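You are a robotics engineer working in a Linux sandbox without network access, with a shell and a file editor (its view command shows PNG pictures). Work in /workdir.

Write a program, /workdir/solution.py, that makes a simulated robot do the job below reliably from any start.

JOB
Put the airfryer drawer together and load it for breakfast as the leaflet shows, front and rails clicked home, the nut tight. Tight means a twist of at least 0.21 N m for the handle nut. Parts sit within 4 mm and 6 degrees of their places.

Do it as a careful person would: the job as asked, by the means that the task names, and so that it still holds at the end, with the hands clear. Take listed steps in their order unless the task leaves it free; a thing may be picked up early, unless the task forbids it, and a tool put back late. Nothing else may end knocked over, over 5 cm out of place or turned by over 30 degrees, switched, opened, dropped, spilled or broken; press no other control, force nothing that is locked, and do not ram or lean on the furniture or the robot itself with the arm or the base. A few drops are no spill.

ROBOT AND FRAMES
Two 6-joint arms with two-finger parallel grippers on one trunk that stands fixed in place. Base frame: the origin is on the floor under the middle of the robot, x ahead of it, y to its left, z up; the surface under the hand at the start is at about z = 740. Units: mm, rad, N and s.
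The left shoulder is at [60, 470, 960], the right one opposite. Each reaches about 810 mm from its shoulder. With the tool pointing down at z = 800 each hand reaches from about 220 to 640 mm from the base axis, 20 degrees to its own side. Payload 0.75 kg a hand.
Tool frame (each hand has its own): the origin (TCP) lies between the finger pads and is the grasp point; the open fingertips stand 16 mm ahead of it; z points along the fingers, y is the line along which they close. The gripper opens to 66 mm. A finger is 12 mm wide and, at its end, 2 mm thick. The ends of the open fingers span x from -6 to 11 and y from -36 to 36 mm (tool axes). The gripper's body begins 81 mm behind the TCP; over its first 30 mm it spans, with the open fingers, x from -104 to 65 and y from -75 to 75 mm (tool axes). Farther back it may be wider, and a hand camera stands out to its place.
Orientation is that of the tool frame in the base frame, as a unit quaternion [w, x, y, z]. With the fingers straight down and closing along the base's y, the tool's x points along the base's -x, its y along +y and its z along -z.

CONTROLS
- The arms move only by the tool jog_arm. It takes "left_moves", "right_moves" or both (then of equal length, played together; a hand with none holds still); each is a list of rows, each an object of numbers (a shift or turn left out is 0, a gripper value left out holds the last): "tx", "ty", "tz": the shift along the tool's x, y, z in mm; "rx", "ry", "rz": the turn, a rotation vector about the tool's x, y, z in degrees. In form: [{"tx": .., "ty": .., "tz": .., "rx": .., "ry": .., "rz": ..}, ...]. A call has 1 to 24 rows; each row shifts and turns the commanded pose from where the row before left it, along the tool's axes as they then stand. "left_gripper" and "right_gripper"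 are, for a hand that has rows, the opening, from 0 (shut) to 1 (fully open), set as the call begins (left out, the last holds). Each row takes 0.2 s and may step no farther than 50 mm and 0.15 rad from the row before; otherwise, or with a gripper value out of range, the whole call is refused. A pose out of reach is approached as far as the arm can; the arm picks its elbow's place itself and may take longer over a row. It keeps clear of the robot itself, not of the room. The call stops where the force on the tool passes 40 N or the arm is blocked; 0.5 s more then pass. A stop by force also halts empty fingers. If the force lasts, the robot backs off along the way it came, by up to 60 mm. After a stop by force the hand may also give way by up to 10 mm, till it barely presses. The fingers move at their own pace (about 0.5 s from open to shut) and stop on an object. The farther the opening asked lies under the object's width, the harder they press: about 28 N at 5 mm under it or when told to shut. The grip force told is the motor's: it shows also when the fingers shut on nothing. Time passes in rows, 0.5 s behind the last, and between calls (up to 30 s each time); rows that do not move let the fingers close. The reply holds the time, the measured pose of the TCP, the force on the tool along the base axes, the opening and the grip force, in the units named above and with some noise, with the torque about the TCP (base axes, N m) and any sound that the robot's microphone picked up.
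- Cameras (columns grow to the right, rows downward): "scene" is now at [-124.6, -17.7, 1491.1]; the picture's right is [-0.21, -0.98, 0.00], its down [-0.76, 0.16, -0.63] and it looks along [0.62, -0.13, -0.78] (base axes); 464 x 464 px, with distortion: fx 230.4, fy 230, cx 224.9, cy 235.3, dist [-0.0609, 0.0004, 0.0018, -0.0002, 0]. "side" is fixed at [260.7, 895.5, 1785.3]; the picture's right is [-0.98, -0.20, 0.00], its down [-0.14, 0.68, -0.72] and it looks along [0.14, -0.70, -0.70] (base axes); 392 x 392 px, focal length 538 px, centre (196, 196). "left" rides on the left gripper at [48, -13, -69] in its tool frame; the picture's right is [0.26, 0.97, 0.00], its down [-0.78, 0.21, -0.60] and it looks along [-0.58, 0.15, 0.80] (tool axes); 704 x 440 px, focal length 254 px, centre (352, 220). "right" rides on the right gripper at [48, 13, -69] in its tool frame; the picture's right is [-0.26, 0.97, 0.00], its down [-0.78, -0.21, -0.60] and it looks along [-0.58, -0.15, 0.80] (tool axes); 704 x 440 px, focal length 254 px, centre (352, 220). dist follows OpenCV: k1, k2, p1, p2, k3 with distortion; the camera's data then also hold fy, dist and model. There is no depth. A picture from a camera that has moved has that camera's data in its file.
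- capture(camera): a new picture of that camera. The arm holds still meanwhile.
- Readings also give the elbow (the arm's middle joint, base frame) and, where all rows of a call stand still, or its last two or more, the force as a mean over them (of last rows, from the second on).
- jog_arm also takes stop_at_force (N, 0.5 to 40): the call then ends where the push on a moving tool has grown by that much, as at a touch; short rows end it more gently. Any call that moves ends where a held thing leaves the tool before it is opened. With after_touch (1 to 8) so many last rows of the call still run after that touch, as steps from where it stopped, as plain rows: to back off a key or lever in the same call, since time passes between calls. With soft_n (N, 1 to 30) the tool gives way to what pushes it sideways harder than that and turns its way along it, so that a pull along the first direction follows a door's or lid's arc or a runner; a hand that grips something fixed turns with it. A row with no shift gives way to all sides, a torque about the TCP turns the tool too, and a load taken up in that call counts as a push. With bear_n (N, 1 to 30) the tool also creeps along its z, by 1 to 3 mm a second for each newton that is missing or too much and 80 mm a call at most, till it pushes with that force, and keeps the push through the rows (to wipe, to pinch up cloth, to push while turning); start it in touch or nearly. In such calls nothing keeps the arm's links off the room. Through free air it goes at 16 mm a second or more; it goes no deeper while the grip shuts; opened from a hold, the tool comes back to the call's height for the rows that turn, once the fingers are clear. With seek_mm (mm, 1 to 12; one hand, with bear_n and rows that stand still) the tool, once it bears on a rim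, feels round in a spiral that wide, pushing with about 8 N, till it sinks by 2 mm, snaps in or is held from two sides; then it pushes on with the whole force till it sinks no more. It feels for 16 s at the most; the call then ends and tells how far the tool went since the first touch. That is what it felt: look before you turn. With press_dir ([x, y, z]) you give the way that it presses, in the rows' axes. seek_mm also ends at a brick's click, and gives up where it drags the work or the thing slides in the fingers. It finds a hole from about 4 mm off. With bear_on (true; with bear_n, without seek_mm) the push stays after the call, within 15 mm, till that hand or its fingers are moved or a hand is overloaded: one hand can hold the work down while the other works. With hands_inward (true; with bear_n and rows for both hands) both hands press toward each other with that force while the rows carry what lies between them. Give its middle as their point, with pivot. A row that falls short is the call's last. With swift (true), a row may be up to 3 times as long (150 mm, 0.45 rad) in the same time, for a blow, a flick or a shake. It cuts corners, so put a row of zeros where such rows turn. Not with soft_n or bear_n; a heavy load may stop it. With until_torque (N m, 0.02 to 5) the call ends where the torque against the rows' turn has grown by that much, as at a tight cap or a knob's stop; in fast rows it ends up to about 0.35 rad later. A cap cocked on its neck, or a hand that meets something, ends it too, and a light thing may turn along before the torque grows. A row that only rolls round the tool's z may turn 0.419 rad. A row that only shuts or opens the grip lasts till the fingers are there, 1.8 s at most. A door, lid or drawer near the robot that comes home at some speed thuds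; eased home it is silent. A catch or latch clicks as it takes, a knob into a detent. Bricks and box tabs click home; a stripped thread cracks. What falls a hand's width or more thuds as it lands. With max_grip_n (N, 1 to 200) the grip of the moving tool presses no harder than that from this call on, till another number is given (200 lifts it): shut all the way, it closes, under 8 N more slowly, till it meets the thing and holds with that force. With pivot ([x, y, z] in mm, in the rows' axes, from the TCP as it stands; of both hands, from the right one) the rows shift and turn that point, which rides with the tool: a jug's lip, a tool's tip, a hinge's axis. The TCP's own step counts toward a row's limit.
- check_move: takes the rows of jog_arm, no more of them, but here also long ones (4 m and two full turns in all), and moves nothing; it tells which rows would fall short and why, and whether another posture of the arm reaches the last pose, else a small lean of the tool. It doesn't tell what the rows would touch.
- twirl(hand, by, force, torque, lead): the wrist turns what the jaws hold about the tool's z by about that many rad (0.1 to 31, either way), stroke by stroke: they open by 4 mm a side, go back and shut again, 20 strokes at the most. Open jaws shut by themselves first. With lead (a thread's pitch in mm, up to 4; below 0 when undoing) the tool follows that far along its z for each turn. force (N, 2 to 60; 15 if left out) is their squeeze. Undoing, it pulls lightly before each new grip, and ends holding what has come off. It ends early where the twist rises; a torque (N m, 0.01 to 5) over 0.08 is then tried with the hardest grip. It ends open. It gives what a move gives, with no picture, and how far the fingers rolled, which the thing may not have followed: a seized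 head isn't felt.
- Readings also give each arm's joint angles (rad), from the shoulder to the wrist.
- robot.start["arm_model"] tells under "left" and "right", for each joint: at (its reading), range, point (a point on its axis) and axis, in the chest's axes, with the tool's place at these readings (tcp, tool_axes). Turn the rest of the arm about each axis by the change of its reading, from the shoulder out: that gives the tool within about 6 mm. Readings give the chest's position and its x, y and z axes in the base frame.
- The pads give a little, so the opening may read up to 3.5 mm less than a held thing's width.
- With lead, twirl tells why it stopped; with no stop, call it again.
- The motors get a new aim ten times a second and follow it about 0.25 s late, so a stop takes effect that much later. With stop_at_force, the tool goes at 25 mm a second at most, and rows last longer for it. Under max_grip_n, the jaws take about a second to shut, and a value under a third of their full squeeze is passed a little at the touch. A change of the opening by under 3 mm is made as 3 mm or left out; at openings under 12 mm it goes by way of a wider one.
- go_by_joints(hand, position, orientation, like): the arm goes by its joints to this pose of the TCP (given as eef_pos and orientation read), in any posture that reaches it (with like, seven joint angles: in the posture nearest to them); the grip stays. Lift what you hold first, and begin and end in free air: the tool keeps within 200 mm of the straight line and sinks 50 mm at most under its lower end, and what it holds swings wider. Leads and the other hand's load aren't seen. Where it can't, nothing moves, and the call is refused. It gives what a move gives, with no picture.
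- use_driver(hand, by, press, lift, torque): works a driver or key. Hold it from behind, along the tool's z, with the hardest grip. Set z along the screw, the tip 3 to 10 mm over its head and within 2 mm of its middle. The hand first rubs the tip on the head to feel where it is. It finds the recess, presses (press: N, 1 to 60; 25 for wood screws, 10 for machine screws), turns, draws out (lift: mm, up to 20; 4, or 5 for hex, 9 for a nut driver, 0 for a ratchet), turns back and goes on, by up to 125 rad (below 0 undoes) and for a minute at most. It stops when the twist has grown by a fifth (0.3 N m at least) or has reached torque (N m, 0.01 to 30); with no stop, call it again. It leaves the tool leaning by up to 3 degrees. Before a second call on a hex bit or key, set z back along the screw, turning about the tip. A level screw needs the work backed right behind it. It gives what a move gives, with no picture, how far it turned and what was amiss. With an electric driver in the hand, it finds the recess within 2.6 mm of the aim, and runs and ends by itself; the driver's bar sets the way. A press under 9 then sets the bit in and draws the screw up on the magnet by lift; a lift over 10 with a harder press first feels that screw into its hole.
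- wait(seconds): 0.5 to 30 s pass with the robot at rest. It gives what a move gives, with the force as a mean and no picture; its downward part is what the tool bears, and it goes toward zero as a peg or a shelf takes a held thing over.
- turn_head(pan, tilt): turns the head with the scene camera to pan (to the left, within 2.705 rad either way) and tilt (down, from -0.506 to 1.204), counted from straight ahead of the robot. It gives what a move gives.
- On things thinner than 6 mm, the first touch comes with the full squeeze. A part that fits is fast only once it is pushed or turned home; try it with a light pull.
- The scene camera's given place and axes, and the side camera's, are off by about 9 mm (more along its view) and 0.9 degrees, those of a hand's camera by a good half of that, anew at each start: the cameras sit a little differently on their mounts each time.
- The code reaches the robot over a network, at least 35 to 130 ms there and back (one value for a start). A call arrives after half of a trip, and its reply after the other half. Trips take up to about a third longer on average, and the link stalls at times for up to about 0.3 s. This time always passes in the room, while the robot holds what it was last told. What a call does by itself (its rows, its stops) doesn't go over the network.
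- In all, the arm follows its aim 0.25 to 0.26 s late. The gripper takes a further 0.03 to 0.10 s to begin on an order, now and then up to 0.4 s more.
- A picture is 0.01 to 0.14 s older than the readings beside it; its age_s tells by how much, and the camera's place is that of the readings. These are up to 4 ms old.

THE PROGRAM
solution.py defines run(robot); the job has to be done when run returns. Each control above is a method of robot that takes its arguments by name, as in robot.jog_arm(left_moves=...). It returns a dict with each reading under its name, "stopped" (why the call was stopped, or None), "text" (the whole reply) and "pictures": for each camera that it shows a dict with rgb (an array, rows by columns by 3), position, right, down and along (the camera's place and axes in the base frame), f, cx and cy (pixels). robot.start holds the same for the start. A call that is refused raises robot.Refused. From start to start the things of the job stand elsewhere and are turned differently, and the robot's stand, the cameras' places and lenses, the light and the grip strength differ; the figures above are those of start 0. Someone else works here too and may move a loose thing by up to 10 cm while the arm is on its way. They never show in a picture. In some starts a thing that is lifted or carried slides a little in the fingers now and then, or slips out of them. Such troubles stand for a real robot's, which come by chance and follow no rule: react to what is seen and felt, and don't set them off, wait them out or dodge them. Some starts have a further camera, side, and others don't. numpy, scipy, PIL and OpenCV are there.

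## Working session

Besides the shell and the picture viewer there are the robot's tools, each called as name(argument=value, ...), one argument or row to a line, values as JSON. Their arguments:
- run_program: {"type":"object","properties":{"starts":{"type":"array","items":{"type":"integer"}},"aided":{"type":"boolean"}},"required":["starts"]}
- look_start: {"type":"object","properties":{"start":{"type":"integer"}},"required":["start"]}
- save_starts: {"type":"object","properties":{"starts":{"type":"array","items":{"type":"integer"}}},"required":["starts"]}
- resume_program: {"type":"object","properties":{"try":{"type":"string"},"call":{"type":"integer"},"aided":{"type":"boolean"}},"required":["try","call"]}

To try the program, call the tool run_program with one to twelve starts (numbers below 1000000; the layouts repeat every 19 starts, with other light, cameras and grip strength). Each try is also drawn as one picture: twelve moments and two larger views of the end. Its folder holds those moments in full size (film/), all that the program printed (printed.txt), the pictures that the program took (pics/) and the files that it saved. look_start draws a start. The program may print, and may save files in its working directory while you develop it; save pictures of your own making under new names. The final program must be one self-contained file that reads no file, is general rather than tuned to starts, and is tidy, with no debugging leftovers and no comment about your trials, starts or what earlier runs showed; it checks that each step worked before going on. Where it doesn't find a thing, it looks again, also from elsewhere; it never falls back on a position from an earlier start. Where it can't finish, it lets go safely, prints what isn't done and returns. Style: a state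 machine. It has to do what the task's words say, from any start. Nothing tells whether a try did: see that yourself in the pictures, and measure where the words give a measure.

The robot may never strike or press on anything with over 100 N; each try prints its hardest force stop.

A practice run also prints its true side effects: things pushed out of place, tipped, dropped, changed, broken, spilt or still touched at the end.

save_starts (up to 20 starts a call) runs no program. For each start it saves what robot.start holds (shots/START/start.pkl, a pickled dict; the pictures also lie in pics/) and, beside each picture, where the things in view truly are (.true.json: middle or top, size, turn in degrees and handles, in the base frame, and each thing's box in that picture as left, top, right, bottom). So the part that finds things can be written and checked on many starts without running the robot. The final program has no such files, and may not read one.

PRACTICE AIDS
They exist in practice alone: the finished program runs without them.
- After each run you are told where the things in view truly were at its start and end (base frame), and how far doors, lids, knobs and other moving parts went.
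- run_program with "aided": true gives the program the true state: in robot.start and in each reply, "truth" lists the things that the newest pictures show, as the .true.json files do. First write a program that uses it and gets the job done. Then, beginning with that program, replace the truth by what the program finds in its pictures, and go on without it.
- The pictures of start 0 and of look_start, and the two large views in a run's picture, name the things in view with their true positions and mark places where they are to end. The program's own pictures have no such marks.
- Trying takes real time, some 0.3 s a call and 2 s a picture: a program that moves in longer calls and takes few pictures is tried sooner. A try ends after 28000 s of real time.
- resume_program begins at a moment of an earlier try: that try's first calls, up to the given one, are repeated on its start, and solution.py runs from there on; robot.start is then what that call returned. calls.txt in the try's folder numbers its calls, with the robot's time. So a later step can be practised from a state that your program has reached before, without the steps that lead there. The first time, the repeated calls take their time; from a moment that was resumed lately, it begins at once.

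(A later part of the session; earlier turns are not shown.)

```bash
cd /workdir; cat src/m_*.py
```

```text
# ---------------------------------------------------------------- the job

SURVEY = ((130, -10, 460), (330, -20, 340), (90, -90, 330), (90, 90, 360))
MOST_STEPS, MOST_TROUBLES, MOST_SEARCHES, MOST_MISSES, MOST_PECKS, MOST_DRAGS = 900, 50, 6, 2, 4, 8
MOST_STROKES, MOST_STRAIGHTENINGS, MOST_DEAD_ENDS = 180, 2, 7


class Job:
    """The job as a state machine: each state is a method that does one step, checks it, and names the next."""

    def __init__(self, robot):
        self.world = World(robot)
        left, right = (Worker(self.world, hand) for hand in self.world.hands.values())
        left.mate, right.mate = right, left
        self.workers = {left.hand: left, right.hand: right}
        self.state, self.plan, self.way, self.fixed, self.arranged = self.get_ready, None, None, [self.world.board], False
        self.active, self.nut_way, self.twists, self.reluctance = None, 0, [], FIRST_DRAG
        self.steps = self.troubles = self.surveys = self.drags = self.pecks = self.strokes = self.straightenings = self.inspections = 0

    def step(self):
        """Whatever goes wrong in a step, the hands get clear and the job is taken up anew."""
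        self.steps += 1
        try:
            self.state = self.state()
        except Exception as trouble:
            self.troubles += 1
            print(f'{self.state.__name__}: {trouble}')
            self.state = self.recover
        if self.state and (self.steps > MOST_STEPS or self.troubles > MOST_TROUBLES):
            self.state = self.finish

    @property
    def holder(self):
        return next((worker for worker in self.workers.values() if worker.hand.held), None)

    def nearest(self, place):
        """The hands that hold nothing, the one nearer to a place first."""
        free = [worker for worker in self.workers.values() if not worker.hand.held]
        return sorted(free, key=lambda worker: np.linalg.norm(worker.arm.shoulder - place))

    def loose_parts(self):
        return [part for part in self.world.parts if part.parent is None]

    # finding the parts

    def get_ready(self):
        """Takes the hands aside, and lets each camera learn its place from the fingers."""
        world = self.world
        try_seats(world)
        for worker in self.workers.values():
            worker.park()
        for hand in world.hands.values():
            for width, fitter, subject in ((30., acquire, world), (OPEN, fit, world.known)):
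                hand.arm.grip(width)
                fitter(subject, world.take(hand), {hand: finger_edges(hand.arm.width, hand.camera.local[:3, 3])})
        picture = world.take()
        find_board(world, picture)
        take_stock(world, picture, [world.pan, world.front, world.nut, *world.moulds, *world.spits])
        return self.survey

    def survey(self):
        """Each hand looks over its half of the board, from other places each time."""
        world = self.world
        scatter, self.surveys = min(90., 45. * self.surveys), self.surveys + 1
        for worker in self.nearest(CENTRE):
            worker.mate.park()
            for x, y, distance in SURVEY:
                B, (dx, dy) = world.board.T, world.rng.uniform(-scatter, scatter, 2)
                if worker.face(apply(B, (worker.arm.sign * x + dx, y + dy, 10)), distance, (90, 78, 66, 54), B[:3, 0]):
                    take_stock(world, world.take(worker.hand), self.loose_parts())
        return self.find_ledge if world.pan.found else self.decide

    def find_ledge(self):
        """Looks down beside the ends of the pan until it is plain which of them has the ledge."""
        world = self.world
        for end in (150, -150, 200, -200):
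            if world.pan.votes >= 2:
                break
            place = apply(world.pan.T, (end, 0, 10))
            worker = self.nearest(place)[0]
            worker.mate.park()
            if worker.face(place, 300):
                take_stock(world, world.take(worker.hand), [])
        return self.decide

    def search(self):
        """Looks for a part where it was last, with one hand and then the other, and else all over the board."""
        world, part = self.world, self.wanted()
        part.searches += 1
        workers = self.nearest(part.middle)
        if part.best is None or part.searches > len(workers):
            part.found = part.doubted = False
            return self.survey
        worker, place = workers[part.searches - 1], np.r_[part.middle[:2], BOARD_TOP + 20]
        worker.mate.park()
        if worker.face(place, 240 + part.shape.radius, (90, 78, 66, 54)):
            worker.look()
            take_white(world, worker.picture)
            part.doubted = False
            share = worker.share(part)
            part.found = bool(find(world, worker.picture, part, place, 220, max(FAIR, share + .02))) or share > FAIR
            if not part.found and part.seat and np.linalg.norm((place - part.seat.T[:3, 3])[:2]) < 100:
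                try_poses(world, worker.picture, part, [part.seat.T], doubt=lambda *_: spread(3., 2.), parent=part.seat.base, plain=.3)
        return self.decide

    def wanted(self):
        """A part that has to be looked for: one that isn't needed yet is sought less long."""
        for part in self.world.parts:
            if part.found and not part.doubted:
                part.searches = 0
            elif part.searches < (MOST_SEARCHES if part in (self.world.pan, self.next_part()) else 3):
                return part
        return None

    def next_part(self):
        return next((part for part in self.world.leaflet if not part.seated), None)

    # choosing the next step

    def decide(self):
        world, part, self.active = self.world, self.next_part(), None
        if self.wanted():
            return self.search
        if not world.pan.found:
            return self.finish
        if self.holder:
            return self.think_again
        if not self.arranged:
            return self.arrange
        if world.nut.seated and not world.nut_tight and self.strokes < MOST_STROKES:
            return self.reach_nut
        if part is None:
            return self.inspect
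        if not part.found:
            return self.finish
        self.plan = plan_fitting(world, part) or plan_making_room(world, part)
        if self.plan is None:
            if part.stuck >= MOST_DEAD_ENDS:
                return self.finish
            self.arranged, part.stuck, part.doubted = False, part.stuck + 1, part.parent is None
            raise Trouble(f'there is no way to put the {part.name} in')
        return self.fetch

    def think_again(self):
        """Plans anew for a part that is still held after some trouble; if it keeps missing, it is taken afresh."""
        world, part = self.world, self.holder.hand.held
        fitting = self.arranged and part is self.next_part() and part.misses < MOST_MISSES
        self.plan = plan_fitting(world, part) if fitting else None
        self.plan = self.plan or plan_clearing(world, part, [world.pan.T] if self.arranged else self.way)
        if self.plan is None:
            raise Trouble(f'there is no place for the {part.name}')
        return self.deliver

    def arrange(self):
        """Clears the way of the pan, and drags it to where both hands can work in it. A part that it hems in is freed first."""
        world = self.world
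        stuck = [part for part in self.loose_parts() if part.found and part.stuck == 1]
        hemmed = [part for part in stuck if hems_in(world.pan.T, part) and self.drags < MOST_DRAGS]
        self.way, blockers = plan_drag(world, self.fixed, self.reluctance, *hemmed[:1])
        self.reluctance = FIRST_DRAG
        blockers += [part for part in stuck if not hemmed and hems_in(self.way[-1], part)]
        if blockers:
            plans = (plan_clearing(world, part, self.way) for part in blockers if part.detours < 3)
            self.plan = next(filter(None, plans), None)
            if self.plan:
                return self.fetch
            blockers[0].stuck += 1
            if blockers[0].stuck > 1:
                self.fixed.append(blockers[0])
            return self.arrange
        if len(self.way) > 1 and self.drags < MOST_DRAGS:
            return self.drag
        if hemmed:
            hemmed[0].stuck += 1
            return self.arrange
        self.arranged, self.fixed = True, [world.board]
        world.share_out()
        return self.decide

    def drag(self):
        pan = self.world.pan
        hand, grasp, poses = plan_pull(self.world, self.way)
        worker = self.active = self.workers[hand]
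        worker.mate.park()
        self.drags += 1
        if worker.approach(pan, grasp, pan.T) and not self.wanted():
            worker.close_on(pan, grasp)
            worker.drag(poses)
            worker.put_down()
            pan.doubted = True
        return self.decide

    # taking a part to its place

    def fetch(self):
        plan, worker = self.plan, self.workers[self.plan.hand]
        worker.mate.park()
        if not worker.approach(plan.part, plan.grasp, plan.start):
            return self.decide
        self.active = worker
        part, seat = plan.part, plan.part.seat
        if plan.grasp in ROCKS + SHOVES:
            worker.poke(part, plan.grasp)
            return self.decide
        nearly_home = plan.final and not plan.second and part.parent and apart(part.T, seat.T) < 12 and seat.height(part) < 4.5
        worker.close_on(part, plan.grasp)
        self.world.rig.clicked = False
        if nearly_home and seat.push:
            worker.mate.watch(part, seat.base)
            worker.look_both()
            return self.push_home
        if nearly_home and not seat.feel:
            part.shifts, self.pecks = part.shifts + 1, 0
            return self.set_right
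        worker.rise()
        return self.deliver

    def deliver(self):
        self.active = self.holder
        return self.hand_over if self.plan.second else self.fit_in if self.plan.final else self.set_down

    def hand_over(self):
        plan, giver = self.plan, self.holder
        taker = giver.mate
        taker.park()
        giver.carry(plan.meeting)
        self.active = taker
        taker.approach(plan.part, plan.second, plan.part.T)
        taker.close_on(plan.part, plan.second)
        giver.arm.grip(giver.hand.grasp.opening)
        giver.hand.held = giver.hand.grasp = plan.second = None
        plan.hand = taker.hand
        giver.withdraw(45.)
        giver.park()
        taker.check_hold()
        return self.deliver

    def set_down(self):
        """The front is top-heavy toward its boss, so it is set down leaning a little the other way."""
        worker, part = self.holder, self.plan.part
        target = self.plan.target @ pose(R=ry(-2 * DEG * (part is self.world.front)))
        worker.carry(lifted(target, 25))
        worker.line_up(lambda: lifted(target, 10), 3., 2)
        worker.lower(lifted(target, -1.5))
        worker.put_down()
        part.detours, part.misses, part.stuck = part.detours + 1, 0, 0
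        worker.spot(part)
        return self.decide

    def fit_in(self):
        """Brings the held part over its seat, with the other hand's camera on it where its own doesn't show enough."""
        world, worker, part = self.world, self.holder, self.plan.part
        seat = part.seat
        part.misses += 1
        if worker.reaches_seat():
            worker.carry(seat.T @ seat.waiting)
        if not worker.reaches_seat():
            part.misses = MOST_MISSES
            raise Trouble(f'the seat is out of reach as the {part.name} is held')
        if part is world.front or vagueness(world, worker.picture, part, seat.base) > seat.play + .1:
            worker.mate.watch(part, seat.base)
            worker.look_both()
        if world.pan.doubted:
            raise Trouble('the pan is not where it was')
        self.pecks = 0
        return self.insert

    def insert(self):
        """Lines the part up and lowers it into its seat. If it is held up, it tries again, and at last feels for the way in."""
        worker, part = self.holder, self.plan.part
        seat = part.seat
        self.pecks += 1
        for height in np.arange(seat.entry + 5, 20, -25) if seat.entry > 40 else (seat.entry + 5,):
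            if worker.line_up(lambda: lifted(seat.T, height), seat.play) > 4 and seat.height(part) > seat.caught:
                raise Trouble(f'the {part.name} does not come into line with its seat')
        self.world.rig.clicked = False
        worker.sink()
        if seat.height(part) > seat.caught and seat.feel and self.pecks > 1:
            worker.press(seat.push or 6., seek_mm=seat.feel)
        if seat.height(part) < seat.caught:
            return self.push_home if seat.push else self.set_right if seat.base is self.world.pan else self.release
        if self.pecks >= MOST_PECKS:
            raise Trouble(f'the {part.name} does not find the way into its seat')
        worker.advance(lifted(worker.hand.T, seat.entry + 4 - seat.height(part)), 4.)
        return self.insert

    def push_home(self):
        """Presses the part until it clicks. If no click is heard, a light pull tells whether it is fast all the same.
        The fingers would slide on a rail's sides in a harder push; for that it is taken anew by its comb."""
        world, worker, part = self.world, self.holder, self.plan.part
        bears = worker.hand.grasp.bears
        sliding = part in world.rails and not bears
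        for harder in (0.,) if sliding else (0., 3., 5.):
            for _ in range(1 + sliding):
                if not world.rig.clicked and worker.perched():
                    worker.edge_over()
            if not world.rig.clicked:
                worker.press(part.seat.push + harder + 6 * bears)
        if not world.rig.clicked and sliding and not worker.perched():
            part.seat.costs = part.seat.costs + [8 * (not grasp.bears) for grasp in GRASPS['rail']]
            return self.release
        part.fast = world.rig.clicked or (not sliding and worker.holds_fast())
        if not part.fast:
            raise Trouble(f'the {part.name} did not click home')
        return self.release

    def set_right(self):
        """Takes up the play that the plate and the spits have in their seats; the more tries, the more of it is granted.
        A hand that holds the plate sees too little of the pan, so it goes by its readings."""
        worker, part = self.holder, self.plan.part
        seat = part.seat
        if np.hypot(*seat.offset(part)[:2, 3]) < 1.2 + .2 * self.pecks or self.pecks > MOST_PECKS:
            return self.release
        self.pecks += 1
        if part is self.world.plate:
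            worker.come_to(worker.tool_for(lifted(seat.T, seat.height(part) + .5)), .7)
        else:
            worker.line_up(lambda: lifted(seat.T, 2.), 1., 2)
            worker.sink()
        return self.set_right

    def release(self):
        worker, part = self.holder, self.plan.part
        seat, T = part.seat, worker.let_go()
        local, sigma = (seat.local, spread(.3, .3)) if part.fast else (inv(seat.base.T) @ T, spread(1.5, 2.))
        if seat.base is self.world.front:
            local[:2, 3], sigma[:2] = seat.local[:2, 3], .5
        part.put(local, sigma, seat.base)
        worker.withdraw()
        return self.check

    def check(self):
        """Sees whether the part sits in its place, now that the hand is off it."""
        world, worker, part = self.world, self.workers[self.plan.hand], self.plan.part
        if part in world.moulds:
            world.plate.loosen(spread((1., 1., 0), (0, 0, .5)))
        worker.look_both()
        if worker.share(part) < .5:
            worker.spot(part)
        if part is world.plate:
            return self.gauge
        part.seated = self.sits(part)
        if not part.seated:
            raise Trouble(f'the {part.name} does not sit in its place')
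        if part in world.moulds and all(mould.seated for mould in world.moulds):
            world.plate.shifts = 0
            return self.gauge
        return self.decide

    def gauge(self):
        """Tells from above whether the plate lies in the middle of the pan, and again once the moulds may have shifted it."""
        world, worker = self.world, self.nearest(self.world.pan.middle)[0]
        world.plate.seated = False
        worker.mate.park()
        worker.look_into_pan(3.)
        world.plate.seated = self.sits(world.plate)
        return self.decide

    def sits(self, part):
        """The handle droops until its nut is tight, and the nut begins above its place. The plate counts with its moulds."""
        world = self.world
        if part.seat.push:
            return part.fast
        part.turn_like(part.seat.T)
        shift = part.middle - apply(part.seat.T, part.kind.middle)
        turn = np.linalg.norm(rotvec(part.seat.offset(part)[:3, :3])) / DEG
        if part in (world.handle, world.nut):
            return np.linalg.norm(shift) < 8 and turn < 12
        riders = [mould.middle - mould.seat.goal[:3, 3] for mould in world.moulds if mould.parent is part and mould.seated]
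        limit = min(3.8, 2.2 + .4 * part.shifts + 1.6 * part.seated)
        return max(np.hypot(*each[:2]) for each in [shift] + riders) < limit and abs(shift[2]) < 4.5 and turn < 5

    # the nut

    def reach_nut(self):
        """Puts the fingers of the hand that is best placed about the nut."""
        grips = nut_grips(self.world.nut.seat.T)
        options = [(cost, worker, way) for hand, worker in self.workers.items() for way, cost in enumerate(strain(hand, grips))]
        _, worker, way = min(options, key=lambda option: option[0])
        self.active, self.nut_way, self.twists = worker, way, []
        worker.mate.park()
        worker.arm.grip(NUT_OPENING)
        worker.travel(backed(worker.nut_grip(way), 45))
        worker.look()
        worker.come_to(backed(worker.nut_grip(way), 25), 1.)
        worker.advance(worker.nut_grip(way), 5.)
        return self.run_down

    def run_down(self):
        """Runs the nut down with light strokes; a firm one after every few tells whether it is down."""
        worker, way, nut = self.active, self.nut_way, self.world.nut
        worker.centre_on_nut(way)
        twists = [worker.stroke(way, firm) for firm in (False, False, False, False, True)]
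        self.strokes += len(twists)
        down = nut.seat.height(nut) < -2.5 and (twists[-1] > .15 or np.median(twists) > .1)
        if down and self.handle_askew(3.8 * DEG):
            return self.slacken
        return self.pull_up if down or self.strokes > MOST_STROKES - 40 else self.run_down

    def handle_askew(self, limit):
        return abs(yaw_of(self.world.handle.local)) > limit and self.straightenings < MOST_STRAIGHTENINGS

    def slacken(self):
        """Frees a handle that the nut has dragged askew."""
        self.straightenings += 1
        for _ in range(3):
            self.active.centre_on_nut(self.nut_way)
            self.active.stroke_back()
        self.active.withdraw()
        return self.straighten

    def straighten(self):
        handle = self.world.handle
        options = [(cost + grasp.cost, worker, grasp) for hand, worker in self.workers.items()
                   for cost, grasp in zip(takes(self.world, handle, hand)[0], GRASPS['handle']) if grasp in HANDLE_END]
        cost, worker, grasp = min(options, key=lambda option: option[0])
        if np.isfinite(cost):
            self.active = worker
            worker.mate.park()
            worker.approach(handle, grasp, handle.T)
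            worker.draw_straight(grasp)
        return self.decide

    def pull_up(self):
        """Goes on with firm strokes until the nut has borne its twist in a row of them."""
        worker, world = self.active, self.world
        worker.centre_on_nut(self.nut_way)
        if self.handle_askew(4.3 * DEG):
            return self.slacken
        self.twists.append(worker.stroke(self.nut_way, True))
        self.strokes += 1
        world.nut_tight = len(self.twists) >= 14 and np.median(self.twists[-7:]) > NUT_TIGHT
        if not world.nut_tight and self.strokes < MOST_STROKES:
            return self.pull_up
        worker.withdraw()
        self.arranged, self.reluctance = False, SECOND_DRAG - 2
        return self.decide

    # the end, and trouble

    def inspect(self):
        """Looks over the loaded drawer from above, and takes up again what doesn't sit in its place."""
        world, worker = self.world, self.nearest(self.world.pan.middle)[0]
        worker.mate.park()
        self.inspections += 1
        for spit in world.spits:
            spit.loosen(spread((1., 3., .5), .5))
        worker.look_into_pan(1.)
        for part in (world.plate, *world.moulds, *world.spits):
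            if part in worker.seen and worker.seen[part].amount > 25:
                part.doubted = worker.share(part) < .4
                part.seated = self.sits(part) and not part.doubted
        return self.decide if self.next_part() and self.inspections < 4 else self.finish

    def recover(self):
        """Gets the hands clear of whatever they were at; a part that is still held stays so."""
        for worker in self.workers.values():
            if worker is self.active or (self.active and worker.watching):
                worker.hand.shunned.append(worker.hand.T)
        self.active = None
        for worker in self.workers.values():
            hand = worker.hand
            if hand.held is self.world.pan:
                worker.put_down()
                self.world.pan.doubted = True
            elif hand.held:
                worker.check_hold()
                worker.rise(or_leave=True)
            elif not self.world.clear(hand.bodies(), self.world.obstacles(but=[hand]), 25):
                worker.withdraw(50.)
        return self.decide

    def finish(self):
        """Sets down what is still held, takes the hands clear, and tells what isn't done."""
        world = self.world
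        for worker in self.workers.values():
            if worker.hand.held:
                    self.plan = plan_clearing(world, worker.hand.held, [world.pan.T])
                    if self.plan and not self.plan.second:
                        self.set_down()
                if worker.hand.held:
                    worker.feel_down()
                    worker.put_down()
                worker.park()
        left = [part.name for part in world.leaflet if not part.seated] + ['tightening the nut'] * (not world.nut_tight)
        print('Not done: ' + ', '.join(left) if left else 'The drawer is put together and loaded.')
        return None


def run(robot):
    job = Job(robot)
    while job.state:
        job.step()
```

```bash
cd /workdir; cat src/i_*.py; cat src/g_*.py
```

```text
# ---------------------------------------------------------------- moving a hand among the things

def lifted(T, height):
    return pose(height * UP) @ T


def apart(A, B):
    """How far two poses are apart, a turn counting as its way at 100 mm."""
    d = between(A, B)
    return max(np.linalg.norm(d[:3]), 100 * np.linalg.norm(d[3:]))


class Mover:
    """Takes one hand to true poses, and looks through its camera."""

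    def __init__(self, world, hand):
        self.world, self.hand, self.arm = world, hand, hand.arm

    def bodies(self, T):
        """The hand and its load with the tool at T."""
        shift = T @ inv(self.hand.T)
        return self.hand.bodies(T) + [(thing.shape, shift @ thing.T) for thing in self.world.things if thing.rides_on(self.hand)]

    def joints(self, T):
        """The joint angles for T, which is first drawn toward the shoulder if it's too far away."""
        while self.arm.stretch(T) > 596:
            T = pose(2 * unit((self.arm.shoulder - apply(T, (0, 0, -HAND))) * [1, 1, .2])) @ T
        return self.hand.joints_for(T)

    def sampled(self, a, b, step):
        n = int(max(apart(self.arm.forward(a), self.arm.forward(b)) / step, np.abs(b - a).max() * 150 / step)) + 1
        return list(np.linspace(a, b, n + 1)[1:])

    def ascent(self, T, q, height, step):
        """The joint angles from q, at which the tool is at T, straight up to a height."""
        path = [q]
        for rise in np.linspace(0, height - T[2, 3], int((height - T[2, 3]) / step) + 2)[1:] if height > T[2, 3] else ():
            path.append(np.clip(path[-1] + wrap(self.joints(lifted(T, rise)) - path[-1]), JOINT_LOW, JOINT_HIGH))
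        return path

    def route(self, goal, step):
        """A free way to the joint angles goal, as low as may be: up, across and down."""
        world, hand = self.world, self.hand
        obstacles = world.obstacles(but=[hand])
        ends = [hand.T, hand.pose_at(goal)]
        rooms = [world.room(self.bodies(T), obstacles) for T in ends]
        trunk = min(15., self.arm.trunk_gap(np.array(ends)).min() - 4)

        def free(path, growth):
            for q in path[::max(1, int(24 / step))]:
                T = hand.pose_at(q)
                need = min(20., *(room - 2 + max(growth * apart(T, end), apart(T, end) / 4 - 40) for room, end in zip(rooms, ends)))
                if self.arm.trunk_gap(T) < trunk or not world.clear(self.bodies(T), obstacles, need):
                    return False
            return True

        low = min(T[2, 3] for T in ends)
        for height in (0, low + 35, low + 70, low + 110, low + 160, 1080):
            up, down = (self.ascent(T, q, height, step) for T, q in zip(ends, (self.arm.q, goal)))
            across = self.sampled(up[-1], down[-1], step)
            if free(across, .15) and free(up[1:] + down[1:], 0):
                return up[1:] + up[-1:] * (len(up) > 1) + across + down[::-1]
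        return None

    def reach_one(self, goals):
        """Goes through free air to the first of some joint angles to which it finds a way, and tells whether there is one."""
        for goal in itertools.islice(goals, 5):
            path = self.route(goal, 22. if self.hand.held else 36.)
            if path:
                stopped = self.arm.follow(path, settle=True)
                if stopped:
                    raise Trouble(f'the {self.arm.side} hand was stopped on its way: {stopped}')
                return True
        return False

    def line(self, goal, step):
        """The joint angles along a straight line from the tool's pose to goal."""
        start, path = self.hand.T, [self.arm.q]
        n = int(apart(start, goal) / step) + 1
        for k in range(1, n + 1):
            path.append(self.hand.joints_for(blend(start, goal, k / n), path[-1]))
        return path[1:]

    def glide(self, goal, step=10., settle=True, **how):
        """Goes straight to goal; tells why it was stopped, if it was."""
        return self.arm.follow(self.line(goal, step), settle=settle, **how)

    def come_to(self, goal, within=.7, tries=4):
        """Goes to a goal nearby until the readings agree with it, and tells whether it came near. If not, it pushes no longer."""
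        bias = self.arm.bias.copy()
        for _ in range(tries):
            if apart(self.hand.T, goal) < within or self.glide(goal, 6.):
                break
        if apart(self.hand.T, goal) < 5:
            return True
        self.arm.bias = bias
        self.arm.fall_in_step()
        return False

    def go_aside(self):
        """Holds the hand up at its own side, out of the other's way, and tells whether it got there."""
        T = pose((450, -430 * self.arm.sign, 1150), ry(-80 * DEG) @ DOWN)
        there = apart(self.arm.forward(self.arm.q), T) < 40 or self.reach_one([self.arm.solve(T)])
        if not self.arm.in_step:
            self.arm.fall_in_step()
        return there

    def face(self, target, distance, heights=(90, 75, 60), across=None):
        """Turns the camera on target, with the picture's width along the direction across if one is given."""
        world, hand = self.world, self.hand

        def cost(view):
            T, q, (height, _) = view
            wide = T[:3, :3] @ hand.camera.local[:3, 0]
            askew = 0 if across is None else 2 * np.arccos(min(1, abs(wide @ across)))
            return abs(heights[0] - height) / 25 + askew + .4 * abs(q[3]) + .25 * np.abs(q - self.arm.q).sum()

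        if self.arm.width < OPEN - 5:
            self.arm.grip(OPEN)
        obstacles = world.obstacles(but=[hand])
        views = sorted(world.views(hand, target, distance, heights), key=cost)[:40]
        return self.reach_one(q for T, q, _ in views if world.clear(self.bodies(T), obstacles, 20))

    def watch(self, part, base):
        """Puts the camera where it can best tell how a part stands to the one that is to take it, if it can.
        Over the trunk the hand is easily shut in by the other."""
        world, hand, now = self.world, self.hand, self.arm.q
        obstacles, other, options = world.obstacles(but=[hand]), world.other(hand).bodies(), {}
        for distance in (230, 310, 400):
            views = world.views(hand, (part.middle + base.middle) / 2, distance, (28, 42, 58), range(0, 360, 45))
            for T, q, way in sorted(views, key=lambda view: np.abs(view[1] - now).sum() + 2 * abs(view[1][3])):
                if (way in options or q[4] < .3 or abs(q[3]) > 1.9 or not world.clear(hand.bodies(T), obstacles, 25)
                        or least_gap(hand.bodies(T), other, 70, 70) < 70):
                    continue
                self.arm.q = q
                cost = np.log(vagueness(world, hand.camera.picture, part, base)) + .05 * np.abs(q - now).sum()
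                options[way] = cost + .5 * hand.misgivings(T) + .5 * (T[0, 3] < 230), q
                self.arm.q = now
            if len(options) > 5:
                break
        return self.reach_one(q for _, q in sorted(options.values(), key=lambda option: option[0]))


def vagueness(world, picture, part, base):
    """About how far off a picture from its camera's present place would leave the part's foot, sideways of base.
    A dark outline hardly shows before either of them."""
    at = np.c_[np.eye(3), -skew(part.T[:3, 3] - CENTRE)][:2]
    total, eye = 0, picture.camera.T[:3, 3]
    for thing in (part, base):
        about = np.linalg.inv(twist(thing.middle))
        H = about.T @ np.diag(spread(4., 3.) ** -2.) @ about
        edges = world.in_view(picture, thing)
        if len(edges):
            beyond = eye + 3 * (apply(thing.T, edges.point) - eye)
            backed_by = [one.shape.hides(apply(inv(one.T), eye), apply(inv(one.T), beyond), -1.) for one in (part, base)]
            J, weight = Trace(picture, thing, edges).J, edges.weight * np.where((edges.tone < 0) & np.any(backed_by, 0), .1, 1)
            H += J.T @ (J * weight[:, None]) / (1 + weight.sum() / 60)
        total += np.trace(at @ np.linalg.solve(H, at.T))
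    return np.sqrt(total)
# ---------------------------------------------------------------- the world: hands, parts, and looking at them

AIM_PIXEL = np.array([0., -.38, 1.])


class World:
    def __init__(self, robot):
        self.rig, self.known, self.rng = Rig(robot), Filter(), np.random.default_rng(0)
        self.hands = {side: Hand(self.known, arm) for side, arm in self.rig.arms.items()}
        self.scene_camera = None
        self.board, self.pan, self.front, self.handle, self.nut, self.plate = (Thing(self.known, *what) for what in (
            ('board', 'grey'), ('pan', 'dark'), ('front', 'dark'), ('handle', 'slate'), ('nut', 'red'), ('plate', 'black')))
        self.moulds = [Thing(self.known, 'mould', colour) for colour in ('teal', 'teal', 'orange', 'orange')]
        self.rails = [Thing(self.known, 'rail', 'grey') for _ in range(2)]
        self.spits = [Thing(self.known, 'spit', 'pink') for _ in range(4)]
        self.parts = [self.pan, self.front, self.plate, self.nut, *self.moulds, *self.spits, self.handle, *self.rails]
        self.leaflet = [self.front, self.handle, self.nut, self.plate, *self.moulds, *self.rails, *self.spits]
        self.front.seat = Seat(self.pan, (107.5, 0, 10), 25.4, 18., push=16., feel=4., aside=12.)
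        self.handle.seat = Seat(self.front, (26.4, 0, 45), 30., 4.5, feel=5., aside=10., over=10.)
        self.nut.seat = Seat(self.front, (26.4, 0, 69), 6.5, 3.7, feel=6., aside=10., over=10.)
        self.plate.seat = Seat(self.pan, (0, 0, 3.6), 68., 6., play=2.)
        for mould, (x, y) in zip(self.moulds, ((-45, 36), (45, -36), (45, 36), (-45, -36))):
            mould.seat = Seat(self.plate, (x, y, 0), 15., 6.)
        for rail, y in zip(self.rails, (78.5, -78.5)):
            rail.seat = Seat(self.pan, (0, y, 65.6), 17.4, 8., push=19., feel=3.)
        for spit, x in zip(self.spits, (-60, -20, 20, 60)):
            spit.seat = Seat(self.pan, (x, -.5, 83.3), 10., 4.5)
        self.nut_tight = False

    @property
    def things(self):
        return [thing for thing in [self.board] + self.parts if thing.found]

    def other(self, hand):
        return self.hands['left' if hand.arm.side == 'right' else 'right']

    def share_out(self):
        """Of two loose parts that are alike, the one more to the left gets the seat that is more to the left."""
        for a, b in (self.moulds[:2], self.moulds[2:], self.rails):
            crossed = (a.middle[1] - b.middle[1]) * (a.seat.T[1, 3] - b.seat.T[1, 3]) < 0
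            if crossed and all(part.found and part.parent is None and not part.misses for part in (a, b)):
                i, j = self.leaflet.index(a), self.leaflet.index(b)
                self.leaflet[i], self.leaflet[j], a.seat, b.seat = b, a, b.seat, a.seat

    def allow_for_shove(self, hand):
        """If a hand seems far off its readings, it is the board that has been shifted, with all that lies on it."""
        drift = self.known.x[hand.drift][:2]
        if np.linalg.norm(drift) > 15:
            for thing in self.things:
                if thing.parent is None:
                    thing.nominal = pose((*-drift, 0)) @ thing.nominal
                    thing.loosen(spread((3., 3., 0), (0, 0, 1.)))
            drift[:] = 0

    # room

    def obstacles(self, but=(), hands=None):
        """Shapes and poses of all that is known, but for some things or hands and what rides on them."""
        bodies = [(thing.shape, thing.T) for thing in self.things if not any(thing is one or thing.rides_on(one) for one in but)]
        return bodies + [body for hand in (self.hands.values() if hands is None else hands) if hand not in but for body in hand.bodies()]

    def room(self, bodies, obstacles, enough=30., need=-np.inf):
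        """How far bodies keep from obstacles, the table and what stands behind the board."""
        corners = np.vstack([apply(T, shape.all) for shape, T in bodies])
        least = min(enough, corners[:, 2].min() - TABLE_TOP)
        if self.board.found:
            behind = apply(inv(self.board.T), corners)
            least = min(least, np.min(BOARD_HALF[1] + 95 + .3 * behind[:, 2] - behind[:, 1]))
        return least_gap(bodies, obstacles, least, need)

    def clear(self, bodies, obstacles, need):
        return self.room(bodies, obstacles, need, need) >= need

    # pictures

    def take(self, hand=None):
        """A picture from a hand's camera, or from the head's."""
        name = hand.arm.side if hand else 'scene'
        data = self.rig.call('capture', camera=name)['pictures'][name]
        C = pose(data['position'], square_up(np.c_[data['right'], data['down'], data['along']]))
        if hand:
            hand.see(C)
        elif self.scene_camera is None:
            self.scene_camera = Camera(self.known, C, spread(9., .8))
        for each in self.hands.values():
            each.catch_up()
        camera = hand.camera if hand else self.scene_camera
        camera.picture = Picture(data, camera)
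        return camera.picture

    def in_view(self, picture, thing):
        """The edges of a thing that a picture should show."""
        C, T = picture.camera.T, thing.T
        edges = edges_of(thing.shape, apply(inv(T), C[:3, 3]), picture.focal[0])
        X = apply(inv(C) @ T, edges.point)
        edges = edges.pick((X[:, 2] > 25) & picture.within(picture.project(X)))
        blinds = [(other.shape, other.T, -.25) for other in self.things if other is not thing]
        for hand in self.hands.values():
            blinds += [(shape, B, 1.) for shape, B in hand.bodies()[:2 if picture.camera is hand.camera else 4]]
        for shape, B, margin in blinds:
            if len(edges):
                edges = edges.pick(~shape.hides(apply(inv(B), C[:3, 3]), apply(inv(B) @ T, edges.point), margin))
        return edges.thinned(260) if len(edges) else edges

    def views(self, hand, target, distance, heights=(90, 75, 60), rolls=range(0, 360, 20)):
        """Poses of the tool from which its camera has target clear of the fingers, with their joint angles."""
        aim = unit(hand.camera.local[:3, :3] @ AIM_PIXEL)
        side = unit(np.cross(aim, UP))
        for height in heights:
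            for bearing in range(0, 360, 30) if height < 90 else (0,):
                out = rz(bearing * DEG) @ ry(-height * DEG)[:, 0]
                level = rz(bearing * DEG)[:, 1]
                R0 = np.c_[-out, level, np.cross(-out, level)] @ np.c_[aim, side, np.cross(aim, side)].T
                for roll in rolls:
                    R = rot(out * roll * DEG) @ R0
                    T = pose(target + out * distance - R @ hand.camera.local[:3, 3], R)
                    q = hand.joints_for(T)
                    if hand.arm.reaches(T, q, 8):
                        yield T, q, (height, bearing)
```

```bash
cd /workdir; cat src/c_*.py; cat src/j_*.py; cat /tmp/b.py
```

```text
# ---------------------------------------------------------------- the parts, each with its origin at its foot

TABLE_TOP, BOARD_TOP = 740., 748.
BOARD_HALF = np.array([450., 165.])
RACK_MIDDLE, RACK_HALF, RACK_RISE = np.array([345., 0.]), np.array([83., 40.]), 4.


def pan_shape():
    s = Shape(4.).outline(np.vstack([round_rectangle(94.9 - k, 79.9 - k, 11.5 - k, z)
                                     for k, z in ((5.5, 0), (1.6, 1.6), (0, 5.5), (0, 77.7))]), tone=-1)
    for k in (1, -1):
        s.block(box(-86.5, 86.5, k * 79.5, k * 77.5, 3, 77.6)).block(box(k * 94.5, k * 92.5, -71.5, 71.5, 3, 77.6))
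        s.solid(box(105.5, 109.5, k * 28.2, k * 51.8, 9.8, 35.4))
        for j in (1, -1):
            s.block([(j * x, k * y, z) for x, y in ((94.5, 71.5), (91.5, 76.5), (86.5, 79.5), (86.5, 77.5), (92.5, 71.5))
                     for z in (3, 77.6)])
            s.block(box(j * 81.2, j * 84.6, k * 77, k * 80, 77.6, 83))
    return s.block(box(-92.5, 92.5, -77.5, 77.5, 2, 3)).solid(box(93, 118, -62, 62, 0, 9.8), tone=-1).done()


def front_shape():
    s = Shape(4.).solid(box(-9.8, 9.7, -84.95, 84.95, -.3, 83.9), tone=-1).solid(box(9, 37.5, -13.5, 13.5, 22.5, 44), tone=-1)
    s.solid(lathe((2.7, 44), (2.7, 74.3), x=26.4, n=12), crease=0)
    return s.mark([(10, y, z) for y, z in ((-80, 72), (80, 72), (80, 79), (-80, 79))], (1, 0, 0), tone=1).done()


def handle_shape():
    shaft = np.vstack([round_rectangle(12.3 - k, 8.9 - k, 4.8 - k, x, n=4)[:, [2, 0, 1]] + [0, 0, 8.9]
                       for x, k in ((19.6, 0), (80.6, 0), (84, 1.5), (85.4, 4.5))])
    s = Shape(3.).solid(box(-14.5, 20.3, -13.9, 13.9, 0, 17.6), tone=-1).solid(shaft, tone=-1, crease=0)
    s.mark(ring(3.7, 17.6, n=12), tone=-1).mark(ring(3.7, 0, n=12), -UP, tone=-1)
    return s.mark(rectangle(30.4, 78.35, -7.95, 7.95, 17.9), tone=-1).done()


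def nut_shape():
    s = Shape(3.).solid(lathe((14.95, 4.3), (14.95, 14.8))).block(lathe((7, 0), (7, 4.3), n=12))
    return s.mark(ring(3.25, 14.8, n=12), tone=-1).mark(ring(3.2, 0, n=12), -UP, tone=-1).done()


def plate_shape():
    s = Shape(4.).solid(box(-88.05, 88.05, -73.1, 73.1, 12, 15)).solid(box(-4.1, 4.1, -14.3, 14.3, 15, 49.8), tone=-1)
    for i, j in itertools.product((1, -1), repeat=2):
        s.mark(ring(21.5, 15, 45 * i, 36.1 * j)).block(box(78 * i, 82 * i, 63 * j, 67 * j, 0, 12))
    return s.done()


def mould_shape():
    s = Shape(3.).solid(lathe((19.7, 0), (20.45, 20)), seam=20).solid(lathe((20.45, 20), (23.9, 39.4)), seam=20)
    return s.mark(ring(21., 39.5)).done()


def rail_shape():
    s = Shape(3.).solid(box(-80, 80, -5.3, 5.3, 0, 16))
    for a, b in zip((None, -60, -20, 20, 60), (-60, -20, 20, 60, None)):
        side = [(-80, 16), (-80, 26)] if a is None else [(a + 3, 16), (a + 3, 21), (a + 7, 26)]
        side += [(80, 16), (80, 26)] if b is None else [(b - 3, 16), (b - 3, 21), (b - 7, 26)]
        s.solid([(x, y, z) for x, z in side for y in (-1.9, 1.9)])
    return s.done()


def spit_shape():
    """Unlike the other parts, a spit has its origin in the middle of its sausage. Its axis is y."""
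    def along_y(*steps, n):
        return lathe(*steps, n=n)[:, [0, 2, 1]]
    s = Shape(4.).solid(along_y(*[(r, k * y) for k in (1, -1) for r, y in ((4, 56.2), (8.5, 53.3), (11.1, 48.5))], n=20), crease=0)
    return s.solid(along_y((1.5, -91.5), (1.5, 99.5), n=8)).solid(along_y((3.7, -108.5), (3.7, -91.5), n=12), tone=-1).done()


def board_shape():
    """The board, with its origin on its top, and the two bars of the rack for the spits."""
    s = Shape(10.).solid(box(-450, 450, -165, 165, -8, 0), crease=0)
    return s.block(box(261, 429, -78.5, -71.5, 0, 23)).block(box(261, 429, 71.5, 78.5, 0, 23)).done()


def finger_shape(k):
    """The finger on the side k of the tool's y, with the grip shut."""
    def section(z, x0, x1, inner, outer):
        return [(x, k * y, z) for x in (x0, x1) for y in (inner, outer)]
    s = Shape().block(section(16, -3.4, 6.4, 0, 1.8) + section(-28, -19, 15.3, 4.3, 21))
    s.block(section(-28, -19, 15.3, 4.3, 21) + section(-40, -24, 21, 5, 32) + section(-81, -32, 24, 7, 42))
    return s.done()


def wrist_shape():
    s = Shape(10.).block(box(-104, 65, -75, 75, -111, -81)).block(box(-50, 50, -55, 55, -230, -111))
    return s.block(box(32, 66, -30, 30, -85, -62)).done()


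FINGERS = {k: finger_shape(k) for k in (1, -1)}
WRIST = wrist_shape()
FOREARM_SHAPE = Shape(25.).block(box(-38, 38, -38, 38, -30, 320)).done()


def hand_bodies(T, width):
    return [(FINGERS[k], T @ pose((0, k * width / 2, 0))) for k in (1, -1)] + [(WRIST, T)]


# Straight edges of a finger as its camera sees them: two ends, and the way from the dark side to the light one.
FINGER_EDGES = np.array([[(6.4, .05, 16), (-3.4, .05, 16), (0, 0, 1)],
                         [(-4.02, .21, 14), (-19.67, 4.48, -30), (-1, 0, 0)],
                         [(6.86, 2.66, 14), (14.69, 19.72, -25), (1, 0, 0)],
                         [(.78, 2.21, -5), (6.51, 4.86, -33), (1, 0, 0)],
                         [(-1.05, 2.24, -5), (-9.85, 4.59, -30), (-1, 0, 0)]])


class Kind:
    """What is known beforehand of a kind of part.

    spots are points inside it, which have its colour in any picture; rests are the turns in which it can lie on a
    top, each with the period of its look about the vertical (0 where it is round). Some parts look the same from
    both ends but for a dark patch at one of them: badge holds points on that. Round parts have an axis."""

    def __init__(self, name, shape, spots=(), rests=(), middle=None, badge=None, axis=None):
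        self.name, self.shape, self.spots, self.badge = name, shape, np.array(spots, float).reshape(-1, 3), badge
        self.middle, self.axis = shape.centre if middle is None else np.array(middle, float), axis
        self.rests = []
        for R, period in rests:
            foot = R @ self.middle * [1, 1, 0] + UP * (shape.all @ R[2]).min()
            self.rests.append((pose(-foot, R), period * DEG))
        self.period = self.rests[0][1] if rests else 2 * np.pi
        self.twins = [pose(R=rz(a)) for a in np.arange(0, 6.28, self.period or np.pi / 12)]
        self.passable = name in ('front', 'handle', 'rail', 'spit')

    def alike(self, A, B, within=3.):
        """Whether two poses put the part in about the same place."""
        ends = self.shape.centre + np.eye(3) * self.shape.radius / 3
        return min(np.linalg.norm(apply(A @ twin, ends) - apply(B, ends), axis=1).max() for twin in self.twins) < within


UPRIGHT = np.eye(3)
KINDS = {kind.name: kind for kind in (
    Kind('board', board_shape()),
    Kind('pan', pan_shape(), [(x, y, 30) for x in (-70, 0, 70) for y in (-55, 0, 55)], [(UPRIGHT, 360)], (0, 0, 30),
         np.mgrid[104:115:5, -20:21:5, 10:11].reshape(3, -1).T),
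    Kind('front', front_shape(), [(0, y, z) for y in (-65, 0, 65) for z in (15, 55)],
         [(ry(tilt * DEG), 360) for tilt in (0, -90, 38.5, 90, 106.5)], (0, 0, 42)),
    Kind('handle', handle_shape(), [(x, 0, 9) for x in (12, 25, 45, 65, 78)], [(UPRIGHT, 360)]),
    Kind('nut', nut_shape(), [(x, y, 9) for x in (-7, 7) for y in (-7, 7)], [(UPRIGHT, 0)], axis=UP),
    Kind('plate', plate_shape(), [(0, y, z) for y in (-7, 7) for z in (28, 40)], [(UPRIGHT, 180)]),
    Kind('mould', mould_shape(), [(x, y, z) for x, y, z in ((0, 0, 8), (12, 0, 30), (-12, 0, 30), (0, 12, 30), (0, -12, 30))],
         [(UPRIGHT, 0)], axis=UP),
    Kind('rail', rail_shape(), [(x, 0, 9) for x in (-70, -35, 0, 35, 70)], [(UPRIGHT, 180), (rx(90 * DEG), 360)]),
    Kind('spit', spit_shape(), [(0, y, 0) for y in (-44, -22, 0, 22, 44)], [(UPRIGHT, 360)], (0, 0, 0),
         np.mgrid[0:1, -105:-94:2, 0:1].reshape(3, -1).T, EY))}
# ---------------------------------------------------------------- ways to hold the parts

PAD = np.array([1.5, 0., 10.])


class Grasp:
    """The tool's pose in a part's frame, with the pads on point and closing along across.

    The fingers lean by tilt from the direction toward; they open by spare to take the part, and by slack at the least
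    to let it go. Only some grasps serve to put the part into its seat; some have one finger inside the part, and in some
    the fingertips bear on a step of it. Some take the part askew about its x, and it turns straight as they shut."""

    def __init__(self, point, across, toward, tilt, width, spare, cost=0., squeeze=200., seats=True, inside=False, bears=False,
                 askew=0., slack=9.):
        along = rot(across * tilt * DEG) @ toward
        R = np.c_[np.cross(across, along), across, along]
        self.T, self.point = pose(point - R @ PAD, R), np.array(point, float)
        self.take = pose(self.point) @ pose(R=rx(askew * DEG)) @ pose(-self.point) @ self.T
        self.width, self.opening, self.squeeze, self.seats = width, min(OPEN, width + spare), squeeze, seats
        self.release, self.inside, self.bears = width + slack, inside, bears
        self.cost = cost + (tilt / 40) ** 2 + abs(askew) / 15


def pinches(points, directions, width, spare, toward=(-UP,), most=50, cost=lambda point: 0., **how):
    return [Grasp(point, k * across, way, tilt, width, spare, cost(point), **how) for point in points for across in directions
            for way in toward for k in (1, -1) for tilt in range(-most, most + 1, 10)]


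AROUND = [rz(a * DEG) @ EX for a in range(0, 180, 15)]
HANDLE_END = pinches([(68, 0, 10)], [EY], 24.4, 18, cost=lambda p: 1.5, seats=False)
ROCKS, SHOVES = (pinches([point], [EY, UP], 0., 30, [ry(-10 * DEG) @ EX], 20) for point in ((-9.8, 0, 10), (4, 0, -13)))
GRASPS = {
    'pan': (pinches([(x, k * 78.5, 64) for x in (0, -50, 50) for k in (1, -1)], [EY], 3., 22, cost=lambda p: abs(p[0]) / 80)
            + pinches([(k * 93.5, y, 64) for y in (0, -40, 40) for k in (1, -1)], [EX], 3., 22, cost=lambda p: abs(p[1]) / 80)),
    'front': (pinches([(0, y, 76) for y in (0, -20, 20)], [EX], 19.6, 14, cost=lambda p: abs(p[1]) / 20, slack=6.)
              + pinches([(25, 0, 34)], [EY], 27., 16, [ry(-15 * DEG) @ -EX], seats=False)),
    'handle': [grasp for askew in (0, -18, 18) for grasp in
               pinches([(32, 0, 9), (32, 0, 13)], [EY], 24.4, 16, cost=lambda p: (p[2] - 9) / 6, askew=askew)] + HANDLE_END,
    'nut': pinches([(0, 0, 10)], AROUND, 29.4, 16, most=30),
    'plate': pinches([(0, 0, 39)], [EX], 7.8, 20) + pinches([(0, 0, 39)], [EY], 29.2, 18, cost=lambda p: .3),
    'mould': [grasp for a in range(0, 360, 15) for R in [rz(a * DEG)] for grasp in
              pinches([R @ (21.1, 0, 33)], [R @ ry(6 * DEG) @ EX], 4., 16, [R @ ry(6 * DEG) @ -UP], 30, inside=True)],
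    'rail': (pinches([(x, 0, 11) for x in (0, -40, 40)], [EY], 11., 16, cost=lambda p: abs(p[0]) / 25)
             + pinches([(0, 0, 14)], [EY], 11., 9, cost=lambda p: 1.)
             + pinches([(0, 0, 24.5)], [EY], 3.8, 14, cost=lambda p: 2.5, bears=True)
             + [grasp for k in (1, -1) for grasp in
                pinches([(x, k * 2.5, 13) for x in (0, -40, 40)], [UP], 26., 14, [-k * EY], 40, seats=False)]),
    'spit': pinches([(0, y, .5) for y in (0, -20, 20)], [EX], 22., 10, cost=lambda p: abs(p[1]) / 20, squeeze=4.)}


def strain(hand, T):
    """How awkward it is for a hand to be at each of many poses; infinite where it can't."""
    arm = hand.arm
    q = arm.solve(T) - hand.known.x[hand.offset]
    span, trunk = np.maximum(arm.span(q), arm.stretch(T) - 4), np.full(T.shape[:-2], np.inf)
    usable = (span < REACH - 5) & np.all((q > JOINT_LOW + .1) & (q < JOINT_HIGH - .1), -1)
    near = usable & (np.minimum(T[..., 0, 3], T[..., 0, 3] - 170 * T[..., 0, 2]) < 320)
    trunk[near] = arm.trunk_gap(T[near])
    cost = ((np.maximum(0, span - 540) / 50) ** 2 + (np.maximum(0, span - 570) / 12) ** 2 + (np.maximum(0, 30 - trunk) / 12) ** 2
            + (q[..., 3] / 1.5) ** 2 + (q[..., 5] / 2.8) ** 4 + (np.maximum(0, .6 - q[..., 4]) / .3) ** 2)
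    return np.where(usable & (trunk > 0), cost + 2 * hand.misgivings(T), np.inf)


def backed(T, way):
    return T @ pose((0, 0, -way))
from lib import *
from scipy.optimize import least_squares
rows=pickle.load(open('/tmp/bears.pk','rb'));A={s:Arm(None,s) for s in('left','right')}
for r in rows:
    a=A[r['side']];q=a.solve(r['T']);T,ax,pt=a.chain(q);tip=apply(T,PAD);r['J']=np.cross(ax,tip-pt).T
    r['d']=apply(r['T'],PAD)-apply(r['T0'],PAD);r['out']=unit((tip-a.shoulder)*[1,1,0]);r['lean']=np.arccos(-T[2,2])/DEG
def pred(r,K):
    C=r['J']@np.diag(1/K)@r['J'].T/1000;f=np.linalg.solve(C,UP);return f[:2]/f[2]*r['f'][2]
K0=np.array([43,265,227,10,37,10.])
R=[r for r in rows if r['f'][2]>10]
print(len(R),'rms lateral',np.sqrt(np.mean([r['f'][:2]@r['f'][:2] for r in R])),'resid',np.sqrt(np.mean([np.sum((r['f'][:2]-pred(r,K0))**2) for r in R])))
s=least_squares(lambda x:np.r_[np.concatenate([r['f'][:2]-pred(r,K0*np.exp(x)) for r in R]),x*2],np.zeros(6),loss='soft_l1',f_scale=2)
K=K0*np.exp(s.x);print(K*265/K[1],np.sqrt(np.mean([np.sum((r['f'][:2]-pred(r,K))**2) for r in R])))
for r in R[::4]:
    B=np.array([r['out'][:2],np.cross(UP,r['out'])[:2]])
    print(r['tag'][-3:],r['n'],r['part'],r['side'][0],f"lean{r['lean']:.0f} F{r['F']:.0f} fz{r['f'][2]:.0f}",'lat',B@r['f'][:2],'pred',B@pred(r,K0),'moved',B@r['d'][:2],round(r['d'][2],1),r['heard'],round(r['dt'],1))
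```

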